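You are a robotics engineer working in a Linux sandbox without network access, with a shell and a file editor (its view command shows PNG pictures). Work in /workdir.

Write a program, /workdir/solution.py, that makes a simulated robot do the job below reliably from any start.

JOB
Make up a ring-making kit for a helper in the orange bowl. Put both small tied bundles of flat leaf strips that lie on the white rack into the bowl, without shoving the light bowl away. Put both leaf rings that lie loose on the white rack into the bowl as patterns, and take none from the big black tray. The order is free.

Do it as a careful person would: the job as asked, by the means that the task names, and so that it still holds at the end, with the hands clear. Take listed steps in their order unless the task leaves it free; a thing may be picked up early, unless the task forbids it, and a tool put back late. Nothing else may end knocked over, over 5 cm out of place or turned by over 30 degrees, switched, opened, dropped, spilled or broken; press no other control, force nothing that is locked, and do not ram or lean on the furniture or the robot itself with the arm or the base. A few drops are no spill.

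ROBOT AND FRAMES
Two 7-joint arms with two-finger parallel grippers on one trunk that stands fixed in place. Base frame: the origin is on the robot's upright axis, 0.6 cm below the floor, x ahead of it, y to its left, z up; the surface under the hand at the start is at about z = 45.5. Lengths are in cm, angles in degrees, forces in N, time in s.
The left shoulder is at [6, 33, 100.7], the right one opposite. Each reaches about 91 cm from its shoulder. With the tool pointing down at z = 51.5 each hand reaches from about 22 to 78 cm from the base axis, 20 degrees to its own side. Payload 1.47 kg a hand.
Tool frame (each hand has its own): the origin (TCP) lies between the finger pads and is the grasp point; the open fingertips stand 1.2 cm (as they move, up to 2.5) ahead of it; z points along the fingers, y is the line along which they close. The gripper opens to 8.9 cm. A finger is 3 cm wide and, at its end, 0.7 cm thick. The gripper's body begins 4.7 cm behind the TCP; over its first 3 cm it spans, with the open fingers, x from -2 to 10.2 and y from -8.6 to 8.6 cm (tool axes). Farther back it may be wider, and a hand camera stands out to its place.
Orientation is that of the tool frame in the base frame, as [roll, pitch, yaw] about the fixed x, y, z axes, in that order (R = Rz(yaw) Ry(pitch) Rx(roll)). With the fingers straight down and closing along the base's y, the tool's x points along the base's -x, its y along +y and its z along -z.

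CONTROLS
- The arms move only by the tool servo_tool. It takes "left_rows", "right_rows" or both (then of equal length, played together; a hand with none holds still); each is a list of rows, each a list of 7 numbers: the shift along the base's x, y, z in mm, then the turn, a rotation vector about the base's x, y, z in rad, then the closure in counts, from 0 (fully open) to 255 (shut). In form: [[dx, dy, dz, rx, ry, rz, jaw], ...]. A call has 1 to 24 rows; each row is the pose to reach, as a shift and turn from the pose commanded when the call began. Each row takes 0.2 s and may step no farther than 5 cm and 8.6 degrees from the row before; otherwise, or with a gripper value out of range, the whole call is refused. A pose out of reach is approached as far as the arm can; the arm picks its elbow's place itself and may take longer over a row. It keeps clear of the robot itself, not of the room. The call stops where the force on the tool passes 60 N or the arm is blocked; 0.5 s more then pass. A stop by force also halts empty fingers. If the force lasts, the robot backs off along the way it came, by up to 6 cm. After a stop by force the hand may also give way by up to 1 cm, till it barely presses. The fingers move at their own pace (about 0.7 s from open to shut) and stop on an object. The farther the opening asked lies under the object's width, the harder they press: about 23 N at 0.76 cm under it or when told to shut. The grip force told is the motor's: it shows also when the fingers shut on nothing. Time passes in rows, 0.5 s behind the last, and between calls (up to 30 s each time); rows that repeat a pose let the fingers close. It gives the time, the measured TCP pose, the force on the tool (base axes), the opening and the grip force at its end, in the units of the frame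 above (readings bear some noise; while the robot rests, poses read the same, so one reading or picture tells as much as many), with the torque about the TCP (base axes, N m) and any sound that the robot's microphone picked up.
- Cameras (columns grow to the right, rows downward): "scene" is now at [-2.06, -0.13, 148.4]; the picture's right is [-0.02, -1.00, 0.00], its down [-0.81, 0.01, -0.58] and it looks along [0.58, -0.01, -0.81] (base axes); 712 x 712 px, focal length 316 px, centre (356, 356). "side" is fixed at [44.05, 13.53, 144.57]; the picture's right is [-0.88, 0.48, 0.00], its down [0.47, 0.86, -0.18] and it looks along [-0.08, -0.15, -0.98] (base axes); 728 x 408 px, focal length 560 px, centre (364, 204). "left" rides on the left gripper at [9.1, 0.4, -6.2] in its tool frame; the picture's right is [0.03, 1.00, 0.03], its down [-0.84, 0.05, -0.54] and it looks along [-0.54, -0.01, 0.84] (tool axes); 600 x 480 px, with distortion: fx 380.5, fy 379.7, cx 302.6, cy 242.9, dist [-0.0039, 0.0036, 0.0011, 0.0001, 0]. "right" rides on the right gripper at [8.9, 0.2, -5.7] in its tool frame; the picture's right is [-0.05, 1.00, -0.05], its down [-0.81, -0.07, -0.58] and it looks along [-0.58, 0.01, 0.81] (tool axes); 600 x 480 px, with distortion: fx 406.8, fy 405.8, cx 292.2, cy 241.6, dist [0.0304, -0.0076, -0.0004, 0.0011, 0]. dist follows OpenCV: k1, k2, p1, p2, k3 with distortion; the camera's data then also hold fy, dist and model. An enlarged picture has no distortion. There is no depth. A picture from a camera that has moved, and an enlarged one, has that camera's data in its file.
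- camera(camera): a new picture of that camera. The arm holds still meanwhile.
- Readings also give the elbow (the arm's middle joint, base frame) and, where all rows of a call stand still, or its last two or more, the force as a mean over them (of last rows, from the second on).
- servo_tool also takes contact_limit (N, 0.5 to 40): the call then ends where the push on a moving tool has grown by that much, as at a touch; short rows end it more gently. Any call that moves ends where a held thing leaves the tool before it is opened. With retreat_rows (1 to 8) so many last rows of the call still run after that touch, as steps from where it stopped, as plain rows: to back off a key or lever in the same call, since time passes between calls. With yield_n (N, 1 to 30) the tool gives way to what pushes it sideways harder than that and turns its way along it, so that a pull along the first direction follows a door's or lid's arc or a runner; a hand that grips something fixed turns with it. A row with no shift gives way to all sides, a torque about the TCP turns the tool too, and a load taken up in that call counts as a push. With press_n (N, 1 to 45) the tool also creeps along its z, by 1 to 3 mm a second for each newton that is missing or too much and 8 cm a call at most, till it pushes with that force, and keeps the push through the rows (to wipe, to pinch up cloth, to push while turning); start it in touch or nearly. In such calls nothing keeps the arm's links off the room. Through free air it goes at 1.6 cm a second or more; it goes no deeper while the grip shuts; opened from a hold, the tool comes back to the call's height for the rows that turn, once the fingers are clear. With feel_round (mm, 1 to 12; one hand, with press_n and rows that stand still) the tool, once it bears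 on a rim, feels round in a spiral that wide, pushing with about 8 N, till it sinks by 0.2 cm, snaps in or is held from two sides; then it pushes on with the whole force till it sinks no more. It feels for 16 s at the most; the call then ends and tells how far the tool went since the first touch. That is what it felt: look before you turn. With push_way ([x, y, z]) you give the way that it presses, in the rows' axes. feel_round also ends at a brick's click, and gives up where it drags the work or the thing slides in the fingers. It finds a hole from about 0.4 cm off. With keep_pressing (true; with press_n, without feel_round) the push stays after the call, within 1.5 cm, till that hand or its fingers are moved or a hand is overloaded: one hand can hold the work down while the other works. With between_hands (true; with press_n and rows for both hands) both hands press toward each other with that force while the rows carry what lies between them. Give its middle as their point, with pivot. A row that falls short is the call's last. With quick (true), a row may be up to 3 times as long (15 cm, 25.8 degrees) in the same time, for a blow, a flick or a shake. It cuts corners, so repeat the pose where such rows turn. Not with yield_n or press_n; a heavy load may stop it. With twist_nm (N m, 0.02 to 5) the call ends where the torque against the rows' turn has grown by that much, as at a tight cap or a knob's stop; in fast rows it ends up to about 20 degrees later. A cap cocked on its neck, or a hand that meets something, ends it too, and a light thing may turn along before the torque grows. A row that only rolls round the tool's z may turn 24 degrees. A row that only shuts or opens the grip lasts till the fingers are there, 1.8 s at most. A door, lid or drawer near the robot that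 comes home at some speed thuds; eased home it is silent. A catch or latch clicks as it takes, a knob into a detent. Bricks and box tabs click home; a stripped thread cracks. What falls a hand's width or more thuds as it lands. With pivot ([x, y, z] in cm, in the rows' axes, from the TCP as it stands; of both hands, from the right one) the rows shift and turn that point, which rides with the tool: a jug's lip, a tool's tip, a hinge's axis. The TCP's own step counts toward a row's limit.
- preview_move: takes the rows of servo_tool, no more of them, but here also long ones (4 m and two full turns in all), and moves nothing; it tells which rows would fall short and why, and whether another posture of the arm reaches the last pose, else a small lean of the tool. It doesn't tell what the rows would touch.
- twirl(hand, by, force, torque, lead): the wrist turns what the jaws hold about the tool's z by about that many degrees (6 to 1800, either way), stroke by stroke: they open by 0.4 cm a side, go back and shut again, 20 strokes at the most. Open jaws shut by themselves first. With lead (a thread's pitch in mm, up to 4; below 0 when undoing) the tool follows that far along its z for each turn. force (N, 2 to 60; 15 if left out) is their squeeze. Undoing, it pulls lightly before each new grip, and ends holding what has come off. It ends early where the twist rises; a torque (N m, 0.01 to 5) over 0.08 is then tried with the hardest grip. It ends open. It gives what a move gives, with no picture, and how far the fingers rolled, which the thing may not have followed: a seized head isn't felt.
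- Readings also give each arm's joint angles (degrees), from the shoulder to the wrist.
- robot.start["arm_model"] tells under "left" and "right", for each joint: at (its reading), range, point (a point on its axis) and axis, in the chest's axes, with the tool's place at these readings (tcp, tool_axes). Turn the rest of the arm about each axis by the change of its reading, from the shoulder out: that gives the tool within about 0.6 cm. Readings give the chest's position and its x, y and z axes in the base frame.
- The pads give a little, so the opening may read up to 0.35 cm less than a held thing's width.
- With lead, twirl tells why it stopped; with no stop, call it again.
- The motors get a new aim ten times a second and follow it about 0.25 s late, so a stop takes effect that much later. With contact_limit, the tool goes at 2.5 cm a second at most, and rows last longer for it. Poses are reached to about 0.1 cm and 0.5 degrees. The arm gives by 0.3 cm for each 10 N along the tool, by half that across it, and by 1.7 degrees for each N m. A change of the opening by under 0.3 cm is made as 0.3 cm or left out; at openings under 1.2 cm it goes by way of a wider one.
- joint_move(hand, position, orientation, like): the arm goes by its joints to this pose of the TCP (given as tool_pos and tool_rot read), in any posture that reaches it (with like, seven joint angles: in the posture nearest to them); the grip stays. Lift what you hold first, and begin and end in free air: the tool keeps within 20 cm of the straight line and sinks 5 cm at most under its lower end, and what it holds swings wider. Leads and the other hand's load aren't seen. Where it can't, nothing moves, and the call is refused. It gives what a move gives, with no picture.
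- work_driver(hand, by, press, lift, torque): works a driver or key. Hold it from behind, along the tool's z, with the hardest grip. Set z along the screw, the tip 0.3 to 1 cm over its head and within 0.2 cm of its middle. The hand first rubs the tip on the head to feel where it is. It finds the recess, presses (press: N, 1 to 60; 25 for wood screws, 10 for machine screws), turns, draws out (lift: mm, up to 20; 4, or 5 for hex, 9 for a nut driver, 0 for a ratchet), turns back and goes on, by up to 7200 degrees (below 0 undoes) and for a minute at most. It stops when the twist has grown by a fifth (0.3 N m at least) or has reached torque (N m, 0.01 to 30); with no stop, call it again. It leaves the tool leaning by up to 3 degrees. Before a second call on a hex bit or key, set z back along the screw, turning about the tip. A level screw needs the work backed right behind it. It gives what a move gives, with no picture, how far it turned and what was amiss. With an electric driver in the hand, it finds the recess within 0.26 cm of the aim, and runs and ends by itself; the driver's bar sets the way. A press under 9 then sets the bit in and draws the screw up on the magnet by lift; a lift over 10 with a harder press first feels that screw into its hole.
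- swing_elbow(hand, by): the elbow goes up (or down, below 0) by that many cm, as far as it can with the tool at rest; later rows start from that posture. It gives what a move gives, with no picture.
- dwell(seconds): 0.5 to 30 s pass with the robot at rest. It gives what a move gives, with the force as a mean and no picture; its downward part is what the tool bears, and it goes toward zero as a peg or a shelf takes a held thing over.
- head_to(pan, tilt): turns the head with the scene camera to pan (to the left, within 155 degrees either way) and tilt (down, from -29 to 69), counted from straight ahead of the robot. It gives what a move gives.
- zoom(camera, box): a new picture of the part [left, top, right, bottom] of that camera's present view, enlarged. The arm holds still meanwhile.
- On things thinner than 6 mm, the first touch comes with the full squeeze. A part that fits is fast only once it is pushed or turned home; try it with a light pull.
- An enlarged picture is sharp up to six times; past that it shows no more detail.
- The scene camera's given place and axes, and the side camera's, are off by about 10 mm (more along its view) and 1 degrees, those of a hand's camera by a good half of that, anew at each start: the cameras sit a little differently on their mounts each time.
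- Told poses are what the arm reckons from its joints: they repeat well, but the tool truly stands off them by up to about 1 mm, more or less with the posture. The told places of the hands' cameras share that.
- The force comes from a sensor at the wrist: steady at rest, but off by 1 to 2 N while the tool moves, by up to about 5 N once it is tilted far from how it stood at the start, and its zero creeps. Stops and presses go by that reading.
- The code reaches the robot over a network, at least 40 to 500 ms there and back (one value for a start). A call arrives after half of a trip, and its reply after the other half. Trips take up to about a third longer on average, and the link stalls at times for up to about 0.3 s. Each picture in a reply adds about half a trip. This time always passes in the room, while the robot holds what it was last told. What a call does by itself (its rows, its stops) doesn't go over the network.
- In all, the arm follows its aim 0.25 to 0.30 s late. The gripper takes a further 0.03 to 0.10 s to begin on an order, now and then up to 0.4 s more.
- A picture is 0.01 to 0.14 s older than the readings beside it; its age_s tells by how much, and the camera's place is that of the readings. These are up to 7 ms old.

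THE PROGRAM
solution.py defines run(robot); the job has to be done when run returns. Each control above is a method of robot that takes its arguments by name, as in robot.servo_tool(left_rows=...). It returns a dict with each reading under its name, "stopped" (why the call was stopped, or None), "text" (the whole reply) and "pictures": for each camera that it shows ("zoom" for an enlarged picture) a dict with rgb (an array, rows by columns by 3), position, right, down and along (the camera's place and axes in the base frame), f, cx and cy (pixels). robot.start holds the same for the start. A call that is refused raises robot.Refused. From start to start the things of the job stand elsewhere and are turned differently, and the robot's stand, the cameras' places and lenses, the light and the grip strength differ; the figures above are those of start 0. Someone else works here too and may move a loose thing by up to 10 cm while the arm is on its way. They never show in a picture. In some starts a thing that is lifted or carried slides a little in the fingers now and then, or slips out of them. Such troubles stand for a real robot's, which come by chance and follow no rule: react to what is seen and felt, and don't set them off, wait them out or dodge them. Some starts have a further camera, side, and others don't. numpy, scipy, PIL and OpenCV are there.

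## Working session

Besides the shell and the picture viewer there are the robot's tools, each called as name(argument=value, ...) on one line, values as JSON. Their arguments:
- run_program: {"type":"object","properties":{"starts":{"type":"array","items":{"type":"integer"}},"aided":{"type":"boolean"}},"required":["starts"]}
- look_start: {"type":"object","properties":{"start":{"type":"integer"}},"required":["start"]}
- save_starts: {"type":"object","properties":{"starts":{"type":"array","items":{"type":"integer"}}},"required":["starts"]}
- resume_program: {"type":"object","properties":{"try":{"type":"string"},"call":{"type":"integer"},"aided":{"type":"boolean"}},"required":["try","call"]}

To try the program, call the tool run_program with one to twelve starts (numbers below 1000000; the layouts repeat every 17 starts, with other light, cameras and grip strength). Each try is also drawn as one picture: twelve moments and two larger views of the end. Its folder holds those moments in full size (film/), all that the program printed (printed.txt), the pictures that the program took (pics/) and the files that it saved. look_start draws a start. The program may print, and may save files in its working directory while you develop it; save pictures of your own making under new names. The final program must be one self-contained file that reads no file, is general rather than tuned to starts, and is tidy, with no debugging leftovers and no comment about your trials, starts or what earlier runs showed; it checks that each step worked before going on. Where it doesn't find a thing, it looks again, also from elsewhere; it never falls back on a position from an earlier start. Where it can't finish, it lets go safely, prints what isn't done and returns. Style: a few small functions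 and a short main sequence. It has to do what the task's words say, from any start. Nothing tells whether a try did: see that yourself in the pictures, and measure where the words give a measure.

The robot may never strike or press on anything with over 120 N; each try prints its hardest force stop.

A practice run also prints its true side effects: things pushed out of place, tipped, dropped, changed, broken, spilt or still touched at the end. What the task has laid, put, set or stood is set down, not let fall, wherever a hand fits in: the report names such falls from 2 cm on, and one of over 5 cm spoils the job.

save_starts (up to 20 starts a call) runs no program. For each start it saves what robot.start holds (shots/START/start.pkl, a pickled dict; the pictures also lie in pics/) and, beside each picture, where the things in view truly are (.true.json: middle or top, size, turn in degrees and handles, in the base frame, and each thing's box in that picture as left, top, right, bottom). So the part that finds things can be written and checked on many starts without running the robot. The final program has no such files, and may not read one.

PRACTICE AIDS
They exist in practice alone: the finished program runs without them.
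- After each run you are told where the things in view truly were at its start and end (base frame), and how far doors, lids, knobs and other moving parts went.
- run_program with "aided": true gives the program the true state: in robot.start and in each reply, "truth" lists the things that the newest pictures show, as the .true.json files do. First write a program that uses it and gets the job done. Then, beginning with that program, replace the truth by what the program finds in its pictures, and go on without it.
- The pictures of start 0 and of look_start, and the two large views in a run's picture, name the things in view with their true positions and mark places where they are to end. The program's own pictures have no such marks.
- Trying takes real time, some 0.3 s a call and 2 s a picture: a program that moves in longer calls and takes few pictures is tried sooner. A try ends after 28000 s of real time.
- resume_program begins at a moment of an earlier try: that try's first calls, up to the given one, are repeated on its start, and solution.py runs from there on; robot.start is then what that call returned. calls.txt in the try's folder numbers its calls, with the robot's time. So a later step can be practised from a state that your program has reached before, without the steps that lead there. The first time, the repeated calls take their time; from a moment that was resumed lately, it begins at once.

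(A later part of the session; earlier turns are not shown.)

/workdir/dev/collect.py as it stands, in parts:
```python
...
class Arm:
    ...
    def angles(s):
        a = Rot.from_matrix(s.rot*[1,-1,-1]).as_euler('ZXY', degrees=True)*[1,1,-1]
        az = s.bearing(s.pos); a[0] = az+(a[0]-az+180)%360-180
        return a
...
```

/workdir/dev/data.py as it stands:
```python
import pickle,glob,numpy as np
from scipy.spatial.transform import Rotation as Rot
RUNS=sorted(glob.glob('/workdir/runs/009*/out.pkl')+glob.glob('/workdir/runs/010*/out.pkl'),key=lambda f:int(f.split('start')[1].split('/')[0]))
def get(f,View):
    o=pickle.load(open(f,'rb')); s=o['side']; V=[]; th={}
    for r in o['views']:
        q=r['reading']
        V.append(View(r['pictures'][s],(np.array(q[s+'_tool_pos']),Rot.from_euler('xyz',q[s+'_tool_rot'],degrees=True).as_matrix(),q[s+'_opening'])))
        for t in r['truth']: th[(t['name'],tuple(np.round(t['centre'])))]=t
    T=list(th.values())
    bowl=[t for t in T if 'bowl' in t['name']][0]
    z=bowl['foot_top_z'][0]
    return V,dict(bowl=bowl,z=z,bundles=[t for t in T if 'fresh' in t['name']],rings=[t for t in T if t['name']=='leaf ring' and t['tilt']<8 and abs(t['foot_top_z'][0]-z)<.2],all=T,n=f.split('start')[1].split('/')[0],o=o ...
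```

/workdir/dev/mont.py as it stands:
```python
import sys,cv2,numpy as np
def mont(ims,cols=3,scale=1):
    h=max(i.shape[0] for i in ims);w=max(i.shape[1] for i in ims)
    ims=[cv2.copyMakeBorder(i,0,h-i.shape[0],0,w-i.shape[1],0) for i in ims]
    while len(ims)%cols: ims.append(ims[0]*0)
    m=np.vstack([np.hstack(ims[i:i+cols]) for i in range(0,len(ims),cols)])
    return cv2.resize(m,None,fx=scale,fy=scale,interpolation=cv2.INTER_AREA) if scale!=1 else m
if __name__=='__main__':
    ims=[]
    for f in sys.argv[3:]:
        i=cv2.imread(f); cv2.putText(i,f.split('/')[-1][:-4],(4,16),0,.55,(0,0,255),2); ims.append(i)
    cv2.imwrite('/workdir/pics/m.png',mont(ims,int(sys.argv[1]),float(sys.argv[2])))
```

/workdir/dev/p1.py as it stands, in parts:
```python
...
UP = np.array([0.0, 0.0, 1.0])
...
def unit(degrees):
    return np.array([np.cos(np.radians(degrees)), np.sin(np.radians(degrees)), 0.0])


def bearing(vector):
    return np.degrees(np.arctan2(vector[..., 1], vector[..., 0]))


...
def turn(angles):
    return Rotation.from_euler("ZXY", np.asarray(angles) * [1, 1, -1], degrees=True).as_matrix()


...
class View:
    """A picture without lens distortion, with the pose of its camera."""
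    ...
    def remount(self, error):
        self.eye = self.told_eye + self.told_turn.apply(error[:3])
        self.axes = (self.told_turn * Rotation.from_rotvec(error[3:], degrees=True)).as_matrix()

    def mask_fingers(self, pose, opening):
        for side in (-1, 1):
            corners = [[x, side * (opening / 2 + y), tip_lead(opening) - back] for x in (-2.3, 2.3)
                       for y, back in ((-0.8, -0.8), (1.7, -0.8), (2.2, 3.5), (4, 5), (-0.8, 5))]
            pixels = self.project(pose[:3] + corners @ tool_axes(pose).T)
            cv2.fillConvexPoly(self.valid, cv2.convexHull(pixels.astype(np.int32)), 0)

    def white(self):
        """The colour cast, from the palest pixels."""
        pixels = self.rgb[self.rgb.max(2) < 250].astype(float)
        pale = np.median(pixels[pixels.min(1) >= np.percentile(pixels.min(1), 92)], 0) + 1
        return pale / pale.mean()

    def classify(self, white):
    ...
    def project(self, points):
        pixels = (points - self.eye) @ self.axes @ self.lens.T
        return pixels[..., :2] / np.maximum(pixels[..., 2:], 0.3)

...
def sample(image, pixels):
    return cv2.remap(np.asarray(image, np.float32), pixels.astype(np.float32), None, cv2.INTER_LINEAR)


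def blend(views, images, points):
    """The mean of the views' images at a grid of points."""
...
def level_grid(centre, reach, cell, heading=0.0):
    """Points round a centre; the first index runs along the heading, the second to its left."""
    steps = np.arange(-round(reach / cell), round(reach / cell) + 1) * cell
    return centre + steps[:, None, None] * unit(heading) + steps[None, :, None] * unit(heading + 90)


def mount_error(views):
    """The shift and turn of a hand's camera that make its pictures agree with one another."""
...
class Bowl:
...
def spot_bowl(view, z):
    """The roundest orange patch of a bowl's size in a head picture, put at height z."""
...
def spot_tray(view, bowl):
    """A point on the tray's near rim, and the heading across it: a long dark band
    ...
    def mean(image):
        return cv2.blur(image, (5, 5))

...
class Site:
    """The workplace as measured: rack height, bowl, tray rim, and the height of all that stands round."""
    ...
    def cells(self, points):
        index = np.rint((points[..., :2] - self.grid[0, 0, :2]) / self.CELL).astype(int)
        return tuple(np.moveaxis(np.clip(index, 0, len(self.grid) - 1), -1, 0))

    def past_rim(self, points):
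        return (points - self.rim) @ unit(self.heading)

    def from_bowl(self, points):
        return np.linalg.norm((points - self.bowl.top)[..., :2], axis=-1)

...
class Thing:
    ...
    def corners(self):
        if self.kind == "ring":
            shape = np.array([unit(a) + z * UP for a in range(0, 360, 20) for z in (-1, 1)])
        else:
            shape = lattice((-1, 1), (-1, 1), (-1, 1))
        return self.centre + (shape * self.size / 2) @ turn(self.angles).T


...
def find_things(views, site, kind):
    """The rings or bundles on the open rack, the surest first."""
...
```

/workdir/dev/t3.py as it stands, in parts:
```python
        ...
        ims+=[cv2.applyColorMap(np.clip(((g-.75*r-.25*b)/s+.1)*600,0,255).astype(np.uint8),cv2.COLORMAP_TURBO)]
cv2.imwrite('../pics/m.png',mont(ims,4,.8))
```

```bash
cd /workdir/dev; cat > load.py <<'E'
import pickle,glob,numpy as np
from scipy.spatial.transform import Rotation as Rot
from data import RUNS
def pose_of(q,s):
    R=Rot.from_euler('xyz',q[s+'_tool_rot'],degrees=True).as_matrix()
    return np.r_[q[s+'_tool_pos'],Rot.from_matrix(R*[1,-1,-1]).as_euler('ZXY',degrees=True)*[1,1,-1]]
def load(f,M):
    o=pickle.load(open(f,'rb')); s=o['side']; V=[]; th={}
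    for r in o['views']:
        q=r['reading']; v=M.View(r['pictures'][s]); v.mask_fingers(pose_of(q,s),q[s+'_opening']); V.append(v)
        for t in r['truth']: th[(t['name'],tuple(np.round(t['centre'])))]=t
    w=np.median([v.white() for v in V],0)
    for v in V: v.classify(w)
    T=list(th.values())
    bowl=[t for t in T if 'bowl' in t['name']][0]
    z=bowl['foot_top_z'][0]
    sc=M.View(o['scene']['pictures']['scene']); sc.classify(sc.white())
    return V,sc,dict(bowl=bowl,z=z,bundles=[t for t in T if 'fresh' in t['name']],rings=[t for t in T if t['name']=='leaf ring' and t['tilt']<8 and abs(t['foot_top_z'][0]-z)<.3],all=T,n=f.split('start')[1].split('/')[0],side=s)
E
cat > t5.py <<'E'
import p1 as M; from p1 import *; from load import *; import time,sys,os
from multiprocessing import Pool
cv2.setNumThreads(1)
def one(f):
    V,sc,T=load(f,M); t=time.time()
    b=spot_bowl(sc,49); rim,h=spot_tray(sc,b)
    e=mount_error(V)
    for v in V: v.remount(e)
    s=Site(V,b,rim,h)
    pickle.dump((e,s),open(f'/tmp/site{T["n"]}.pkl','wb'))
    tb=T['bowl']
    print(T['n'],'bowl err',(s.bowl.top-np.r_[tb['centre'][:2],tb['foot_top_z'][1]]).round(2),round(s.bowl.radius-tb['size'][0]/2,2),'floor',round(s.floor-T['z'],2),'rim',round(-s.past_rim(s.bowl.top),1),round(s.rim[2]-s.floor,2),h,s.heading,round(time.time()-t,1),flush=True)
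with Pool(2) as p: p.map(one,RUNS,1)
E
OMP_NUM_THREADS=1 python3 t5.py
```

```text
1 bowl err [ 0.01 -0.04 -0.27] -0.0 floor -0.05 rim 30.4 8.18 270 270.0 11.3
0 bowl err [ 0.03  0.02 -0.19] 0.02 floor 0.01 rim 30.1 8.18 270 268.0 12.1
2 bowl err [ 0.1  -0.07 -0.17] -0.08 floor 0.01 rim 28.8 7.7 270 270.0 11.4
3 bowl err [-0.07 -0.05 -0.06] 0.0 floor 0.12 rim 30.0 7.94 272 273.0 11.8
4 bowl err [ 0.02  0.06 -0.16] -0.01 floor -0.08 rim 28.7 7.2 266 265.5 12.2
5 bowl err [ 0.01  0.04 -0.28] -0.0 floor -0.16 rim 26.4 6.95 270 269.5 12.8
7 bowl err [-0.18 -0.02 -0.05] 0.02 floor 0.05 rim 29.8 7.7 274 273.0 12.2
8 bowl err [-0.07  0.06 -0.28] 0.06 floor -0.14 rim 29.0 7.2 276 275.0 11.7
10 bowl err [-0.05 -0.   -0.18] 0.0 floor -0.06 rim 30.7 7.7 352 357.0 11.8
11 bowl err [-0.04 -0.03 -0.21] -0.02 floor -0.05 rim 30.3 7.94 264 263.5 12.1
13 bowl err [-0.07 -0.01 -0.32] -0.09 floor -0.2 rim 29.5 7.94 266 263.0 12.1
15 bowl err [ 0.06  0.04 -0.19] -0.01 floor -0.11 rim 30.4 7.94 264 265.0 12.5
16 bowl err [ 0.05 -0.01 -0.27] 0.0 floor 0.01 rim 30.9 7.94 270 269.5 12.1
```

```bash
cd /workdir/dev; cat > t6.py <<'E'
import p1 as M; from p1 import *; from load import *; import time,sys,os
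from mont import mont
from multiprocessing import Pool
cv2.setNumThreads(1)
np.set_printoptions(suppress=True,linewidth=200)
def one(f):
    V,sc,T=load(f,M); t=time.time()
    e,s=pickle.load(open(f'/tmp/site{T["n"]}.pkl','rb'))
    for v in V: v.remount(e)
    g=level_grid(s.centre,45,0.2,bearing(s.back)+180)
    im=np.dstack([blend(V,[v.rgb[...,c] for v in V],g) for c in (2,1,0)]).astype(np.uint8).copy()
    im[s.relief[s.cells(g)]>0,2]=160; im[abs(s.past_rim(g))<.2]=(255,255,0); im[abs(s.from_bowl(g)-s.bowl.radius)<.2]=(255,255,0)
    out=f'== {T["n"]}'
    for kind in ('ring','bundle'):
        for k,th in enumerate(find_things(V,s,kind)[:4]):
            tr=min(T[kind+'s'],key=lambda t:np.linalg.norm(t['centre']-th.centre)); d=th.centre-tr['centre']
            if np.linalg.norm(d)<2.5: out+=f'\n {kind} {th.score:.2f} err {(d@turn([th.angles[0],0,0])).round(2)} size {(th.size-tr["size"]).round(2)} roll {th.angles[1]}'+(f' yaw {(th.angles[0]-tr["yaw"]+90)%180-90:.1f} tie {np.round(th.tie,2)}' if kind=='bundle' else '')
            else: out+=f'   | FALSE {th.score:.2f} roll {th.angles[1]}'+(f' tie {th.tie[1]:.2f}' if kind=='bundle' else '')
            c=(th.corners()-s.centre); p=np.c_[c@unit(bearing(s.back)+270),c@unit(bearing(s.back)+180)]/.2+225
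            cv2.polylines(im,[cv2.convexHull(p.astype(np.int32))],True,(0,255,255) if k<2 else (255,0,255),1)
    cv2.putText(im,T['n'],(5,20),0,.7,(255,255,255),2)
    print(out,round(time.time()-t,1),flush=True); return im
with Pool(2) as p: ims=p.map(one,RUNS,1)
cv2.imwrite('../pics/m.png',mont(ims,4))
E
OMP_NUM_THREADS=1 python3 t6.py
```

```text
== 1
 ring 0.73 err [-0.02 -0.19 -0.32] size [-0.28 -0.08 -0.15] roll 0.0   | FALSE 0.52 roll 90.0
 ring 0.51 err [ 0.07 -0.03 -0.35] size [-0.34 -0.14 -0.2 ] roll 0.0   | FALSE 0.49 roll 90.0
 bundle 0.70 err [ 0.11  0.04 -0.16] size [-0.88 -0.3  -0.22] roll 0.0 yaw 1.2 tie [-0.    0.09]
 bundle 0.48 err [ 0.43 -0.04 -0.2 ] size [-1.46 -0.43 -0.31] roll 0.0 yaw -0.1 tie [-0.45  0.08]   | FALSE 0.23 roll 0.0 tie 0.03   | FALSE 0.20 roll 0.0 tie 0.00 5.9
== 0
 ring 0.79 err [ 0.1  -0.11 -0.25] size [-0.24 -0.04 -0.12] roll 0.0   | FALSE 0.59 roll 90.0   | FALSE 0.56 roll 90.0   | FALSE 0.56 roll 90.0
 bundle 0.65 err [-0.11 -0.09 -0.13] size [-0.81 -0.31 -0.18] roll 0.0 yaw 0.9 tie [-0.   0.1]
 bundle 0.48 err [ 0.27  0.01 -0.21] size [-1.77 -0.52 -0.33] roll 0.0 yaw 0.0 tie [-0.45  0.08]   | FALSE 0.25 roll 0.0 tie 0.01   | FALSE 0.21 roll 0.0 tie 0.01 5.9
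== 2
 ring 0.67 err [ 0.06 -0.08 -0.22] size [-0.31 -0.11 -0.16] roll 0.0   | FALSE 0.50 roll 90.0   | FALSE 0.44 roll 90.0   | FALSE 0.44 roll 90.0
 bundle 0.59 err [-0.16 -0.05 -0.18] size [-1.23 -0.37 -0.29] roll 0.0 yaw 1.0 tie [0.1 0.1]
 bundle 0.44 err [ 0.57  0.01 -0.22] size [-1.73 -0.48 -0.37] roll 0.0 yaw -0.3 tie [-0.5   0.09]   | FALSE 0.14 roll 0.0 tie 0.02   | FALSE 0.13 roll 90.0 tie 0.01 5.8
== 3
 ring 0.51 err [ 0.06  0.   -0.13] size [-0.34 -0.14 -0.19] roll 0.0   | FALSE 0.43 roll 90.0
 ring 0.42 err [ 0.03 -0.06 -0.17] size [-0.45 -0.25 -0.27] roll 0.0   | FALSE 0.38 roll 90.0
 bundle 0.44 err [-0.17  0.11 -0.12] size [-1.73 -0.47 -0.37] roll 0.0 yaw 0.8 tie [0.3  0.07]
 bundle 0.03 err [ 1.4  -0.01 -0.12] size [-1.73 -0.48 -0.37] roll 0.0 yaw 0.6 tie [-1.6   0.08]   | FALSE 0.03 roll 0.0 tie 0.03   | FALSE -0.05 roll 0.0 tie 0.00 5.9
== 4
 ring 0.72 err [ 0.03 -0.14 -0.3 ] size [-0.23 -0.03 -0.14] roll 0.0   | FALSE 0.57 roll 90.0
 ring 0.53 err [ 0.09 -0.14 -0.25] size [-0.35 -0.15 -0.24] roll 0.0   | FALSE 0.49 roll 90.0
 bundle 0.74 err [ 0.02 -0.02 -0.24] size [-0.9  -0.33 -0.21] roll 0.0 yaw 0.4 tie [0.05 0.08]
 bundle 0.48 err [-0.43 -0.   -0.3 ] size [-1.72 -0.51 -0.34] roll 0.0 yaw -0.1 tie [0.55 0.06]   | FALSE 0.35 roll 0.0 tie 0.02   | FALSE 0.25 roll 0.0 tie 0.01 5.4
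== 5
 ring 0.68 err [ 0.06 -0.   -0.36] size [-0.32 -0.12 -0.2 ] roll 0.0   | FALSE 0.53 roll 90.0   | FALSE 0.52 roll 90.0   | FALSE 0.47 roll 90.0
 bundle 0.66 err [ 0.06  0.   -0.27] size [-0.84 -0.27 -0.21] roll 0.0 yaw 1.1 tie [-0.    0.07]
 bundle 0.49 err [-0.36 -0.04 -0.33] size [-1.59 -0.44 -0.33] roll 0.0 yaw -0.4 tie [0.55 0.07]   | FALSE 0.31 roll 0.0 tie 0.02   | FALSE 0.18 roll 0.0 tie 0.02 6.1
== 7
 ring 0.71 err [ 0.12  0.01 -0.17] size [-0.3   0.   -0.15] roll 0.0   | FALSE 0.48 roll 90.0   | FALSE 0.42 roll 90.0
 ring 0.41 err [-0.01  0.02 -0.12] size [-0.31 -0.21 -0.24] roll 0.0
 bundle 0.64 err [ 0.2  -0.03 -0.14] size [-1.4  -0.44 -0.29] roll 0.0 yaw 1.2 tie [-0.45  0.07]
 bundle 0.33 err [ 0.53  0.   -0.17] size [-1.73 -0.51 -0.34] roll 0.0 yaw -0.6 tie [-0.75  0.08]   | FALSE 0.10 roll 0.0 tie 0.03   | FALSE 0.07 roll 0.0 tie 0.00 5.7
== 8   | FALSE 0.58 roll 90.0   | FALSE 0.52 roll 90.0
 ring 0.45 err [ 0.03 -0.05 -0.23] size [-0.29 -0.19 -0.18] roll 0.0   | FALSE 0.44 roll 90.0
 bundle 0.71 err [ 0.02 -0.08 -0.23] size [-1.03 -0.33 -0.28] roll 0.0 yaw 0.7 tie [-0.2   0.11]
 bundle 0.45 err [ 0.42  0.09 -0.28] size [-1.63 -0.46 -0.37] roll 0.0 yaw -0.5 tie [-0.45  0.12]   | FALSE 0.40 roll 90.0 tie 0.01   | FALSE 0.12 roll 90.0 tie 0.01 5.6
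== 10
 ring 0.70 err [ 0.03  0.21 -0.3 ] size [-0.35 -0.05 -0.19] roll 0.0   | FALSE 0.59 roll 90.0
 ring 0.50 err [ 0.02  0.22 -0.33] size [-0.3  -0.2  -0.23] roll 0.0   | FALSE 0.49 roll 90.0
 bundle 0.69 err [ 0.35 -0.05 -0.23] size [-1.33 -0.46 -0.33] roll 0.0 yaw 1.2 tie [-0.35  0.08]
 bundle 0.42 err [ 0.32  0.06 -0.24] size [-1.56 -0.51 -0.37] roll 0.0 yaw -0.5 tie [-0.45  0.09]   | FALSE 0.37 roll 0.0 tie 0.02   | FALSE 0.21 roll 0.0 tie 0.02 5.3
== 11
 ring 0.67 err [-0.    0.02 -0.27] size [-0.3  -0.1  -0.15] roll 0.0   | FALSE 0.52 roll 90.0   | FALSE 0.51 roll 90.0   | FALSE 0.46 roll 90.0
 bundle 0.65 err [ 0.15 -0.04 -0.23] size [-1.11 -0.4  -0.26] roll 0.0 yaw 0.9 tie [-0.    0.07]
 bundle 0.41 err [-0.37 -0.08 -0.26] size [-1.52 -0.49 -0.33] roll 0.0 yaw 0.5 tie [0.5  0.07]   | FALSE 0.37 roll 0.0 tie 0.00   | FALSE 0.37 roll 0.0 tie 0.02 6.1
== 13
 ring 0.65 err [-0.09 -0.07 -0.37] size [-0.27 -0.07 -0.14] roll 0.0   | FALSE 0.60 roll 90.0   | FALSE 0.58 roll 90.0   | FALSE 0.51 roll 90.0
 bundle 0.69 err [-0.1   0.01 -0.33] size [-0.92 -0.39 -0.27] roll 0.0 yaw 0.5 tie [-0.1  0.1]
 bundle 0.42 err [ 0.42  0.06 -0.39] size [-1.68 -0.56 -0.39] roll 0.0 yaw 0.1 tie [-0.55  0.09]   | FALSE 0.20 roll 0.0 tie 0.02   | FALSE 0.17 roll 0.0 tie 0.01 5.6
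== 15   | FALSE 0.52 roll 90.0   | FALSE 0.50 roll 90.0
 ring 0.50 err [ 0.1  -0.05 -0.3 ] size [-0.32 -0.12 -0.18] roll 0.0   | FALSE 0.49 roll 90.0
 bundle 0.63 err [ 0.08  0.   -0.2 ] size [-0.98 -0.33 -0.27] roll 0.0 yaw 0.4 tie [-0.05  0.08]
 bundle 0.36 err [ 0.2   0.1  -0.26] size [-1.75 -0.5  -0.39] roll 0.0 yaw -0.2 tie [-0.4   0.07]   | FALSE 0.23 roll 0.0 tie 0.02   | FALSE 0.19 roll 0.0 tie 0.01 5.8
== 16
 ring 0.74 err [ 0.03 -0.12 -0.18] size [-0.33 -0.03 -0.19] roll 0.0   | FALSE 0.57 roll 90.0   | FALSE 0.53 roll 90.0   | FALSE 0.51 roll 90.0
 bundle 0.77 err [ 0.09  0.04 -0.12] size [-0.84 -0.36 -0.26] roll 0.0 yaw 1.1 tie [0.05 0.1 ]
 bundle 0.59 err [ 0.57 -0.04 -0.17] size [-1.54 -0.51 -0.37] roll 0.0 yaw 0.5 tie [-0.6  0.1]   | FALSE 0.42 roll 0.0 tie 0.02   | FALSE 0.25 roll 90.0 tie 0.00 5.5
```

View /workdir/pics/m.png

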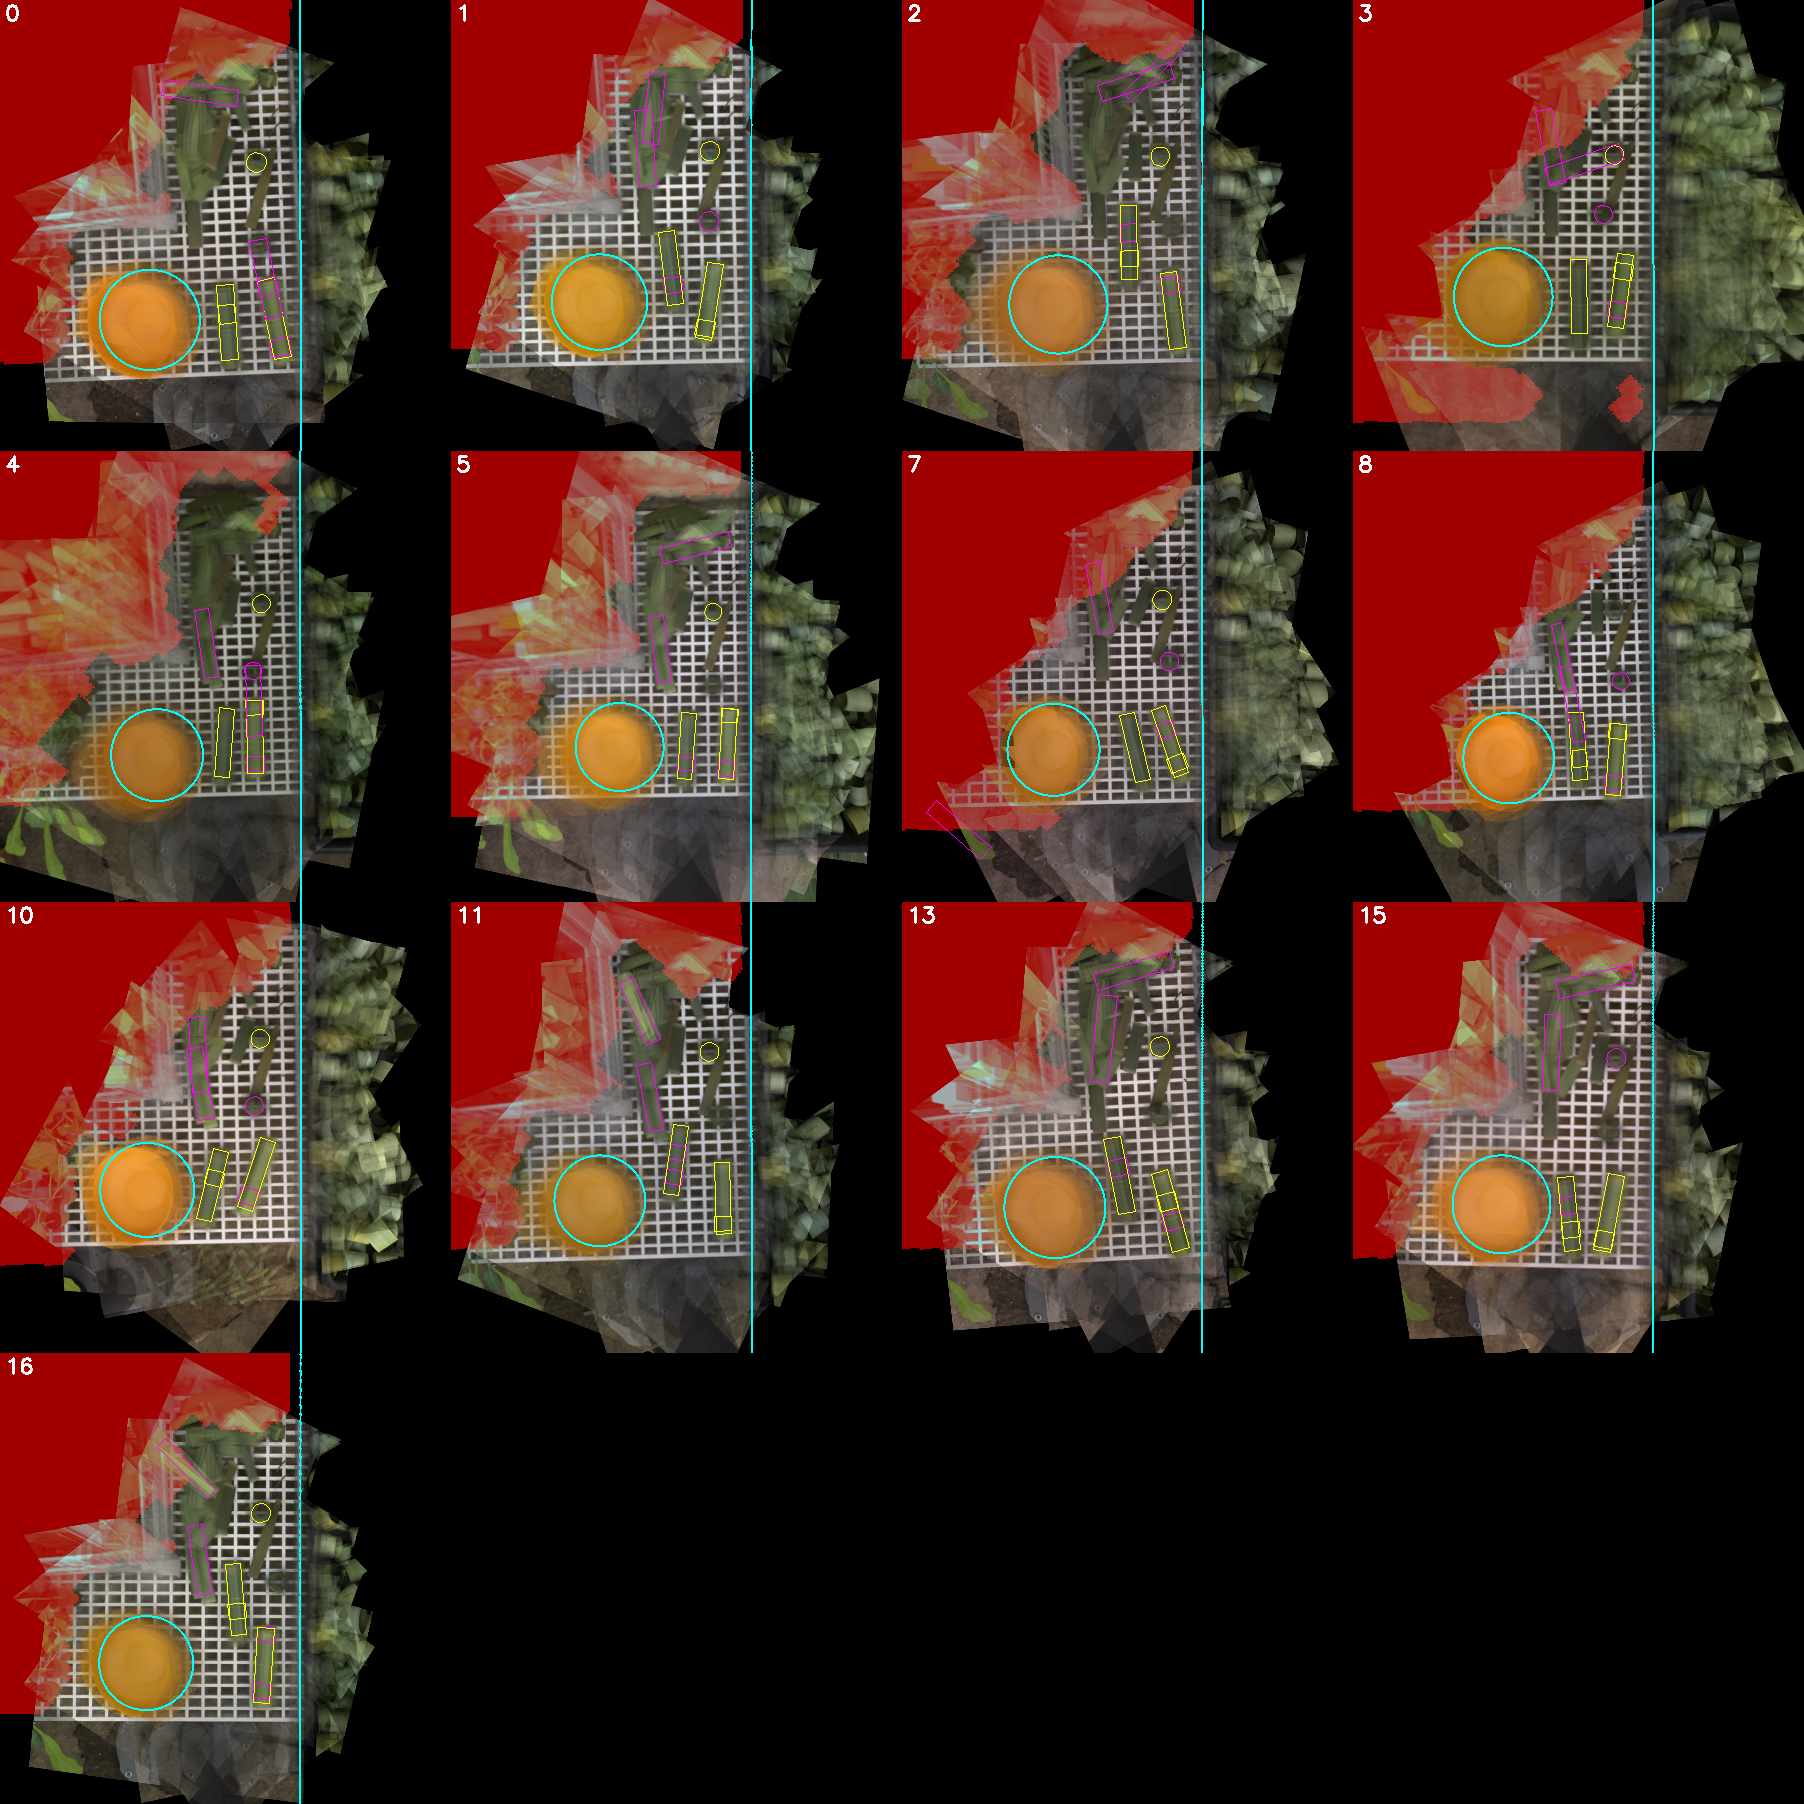

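```bash
cd /workdir/dev; cat > t7.py <<'E'
import p1 as M; from p1 import *; from load import *; import time,sys,os
from mont import mont
ims=[]
for f in RUNS:
    V,sc,T=load(f,M)
    e,s=pickle.load(open(f'/tmp/site{T["n"]}.pkl','rb'))
    for v in V: v.remount(e)
    line=T['n']+' '+T['side']+str(np.median([v.white() for v in V],0).round(2))
    for t in T['bundles']+T['rings']:
        g=level_grid(np.array(t['centre'])+[0,0,.8],0.9,.15)
        line+=f"  {t['name'][-4:]} {blend(V,[v.greenness for v in V],g).mean():.3f}/{blend(V,[v.rgb[...,1] for v in V],g).mean():.0f}"
    g=level_grid(s.bowl.top*[1,1,0]+14*s.back+s.floor*UP,2.5,.1)
    G=np.concatenate([sample(np.dstack([v.greenness,v.light,v.valid]),v.project(g)).reshape(-1,3) for v in V]); G=G[G[:,2]>.9]
    line+=f"  rack bars {np.median(G[G[:,1]>np.percentile(G[:,1],70),0]):.3f} holes {np.median(G[G[:,1]<np.percentile(G[:,1],30),0]):.3f}"
    print(line)
    if T['n'] in ('3','0','8'):
        for t in T['rings']:
            c=np.array(t['centre']); vs=sorted(V,key=lambda v:np.linalg.norm(v.project(c)-[300,200]))[:3]
            for v in vs:
                p=tuple(map(float,v.project(c)))
                ims.append(cv2.resize(cv2.getRectSubPix(v.rgb[...,::-1].copy(),(110,110),p),None,fx=2,fy=2))
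                ims.append(cv2.cvtColor(cv2.resize(cv2.getRectSubPix(np.clip(v.greenness*900+60,0,255).astype(np.uint8),(110,110),p),None,fx=2,fy=2),cv2.COLOR_GRAY2BGR))
cv2.imwrite('../pics/m.png',mont(ims,6))
E
python3 t7.py
```

```text
0 right[1.02 1.   0.97]  ndle 0.138/120  ndle 0.110/103  ring -0.011/59  ring 0.021/53  rack bars -0.003 holes -0.014
1 right[1.   1.01 0.99]  ndle 0.128/122  ndle 0.109/107  ring 0.006/70  ring 0.018/64  rack bars -0.004 holes -0.009
2 right[1.01 1.   0.99]  ndle 0.113/106  ndle 0.103/97  ring -0.012/62  ring 0.040/53  ring 0.084/49  rack bars -0.008 holes -0.014
3 left[1.03 1.05 0.92]  ndle 0.101/104  ndle 0.070/87  ring -0.009/43  ring 0.008/50  rack bars -0.024 holes -0.018
4 right[1.01 1.03 0.96]  ndle 0.140/108  ndle 0.114/89  ring 0.012/47  ring 0.056/44  rack bars -0.006 holes -0.011
5 right[1.01 1.   0.99]  ndle 0.135/130  ndle 0.110/111  ring -0.002/59  ring 0.037/55  rack bars -0.007 holes -0.010
7 left[1.03 0.99 0.98]  ndle 0.112/113  ndle 0.091/96  ring 0.000/58  ring 0.012/50  rack bars -0.011 holes -0.014
8 left[1.01 0.99 1.  ]  ndle 0.133/115  ndle 0.108/98  ring 0.032/55  ring 0.023/51  rack bars -0.011 holes -0.009
10 left[1.04 0.99 0.96]  ndle 0.124/137  ndle 0.108/113  ring 0.016/60  ring 0.019/56  rack bars -0.009 holes -0.014
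11 right[1.   0.99 1.01]  ndle 0.122/111  ndle 0.104/102  ring 0.022/59  ring 0.045/52  rack bars -0.002 holes -0.004
13 right[1.05 0.99 0.97]  ndle 0.126/108  ndle 0.101/92  ring 0.002/60  ring 0.011/58  rack bars -0.007 holes -0.013
15 right[1.06 0.97 0.97]  ndle 0.125/123  ndle 0.100/105  ring 0.004/62  ring 0.035/57  rack bars -0.002 holes -0.013
16 right[1.02 1.01 0.97]  ndle 0.133/131  ndle 0.114/115  ring 0.004/65  ring 0.021/57  rack bars -0.003 holes -0.008
```

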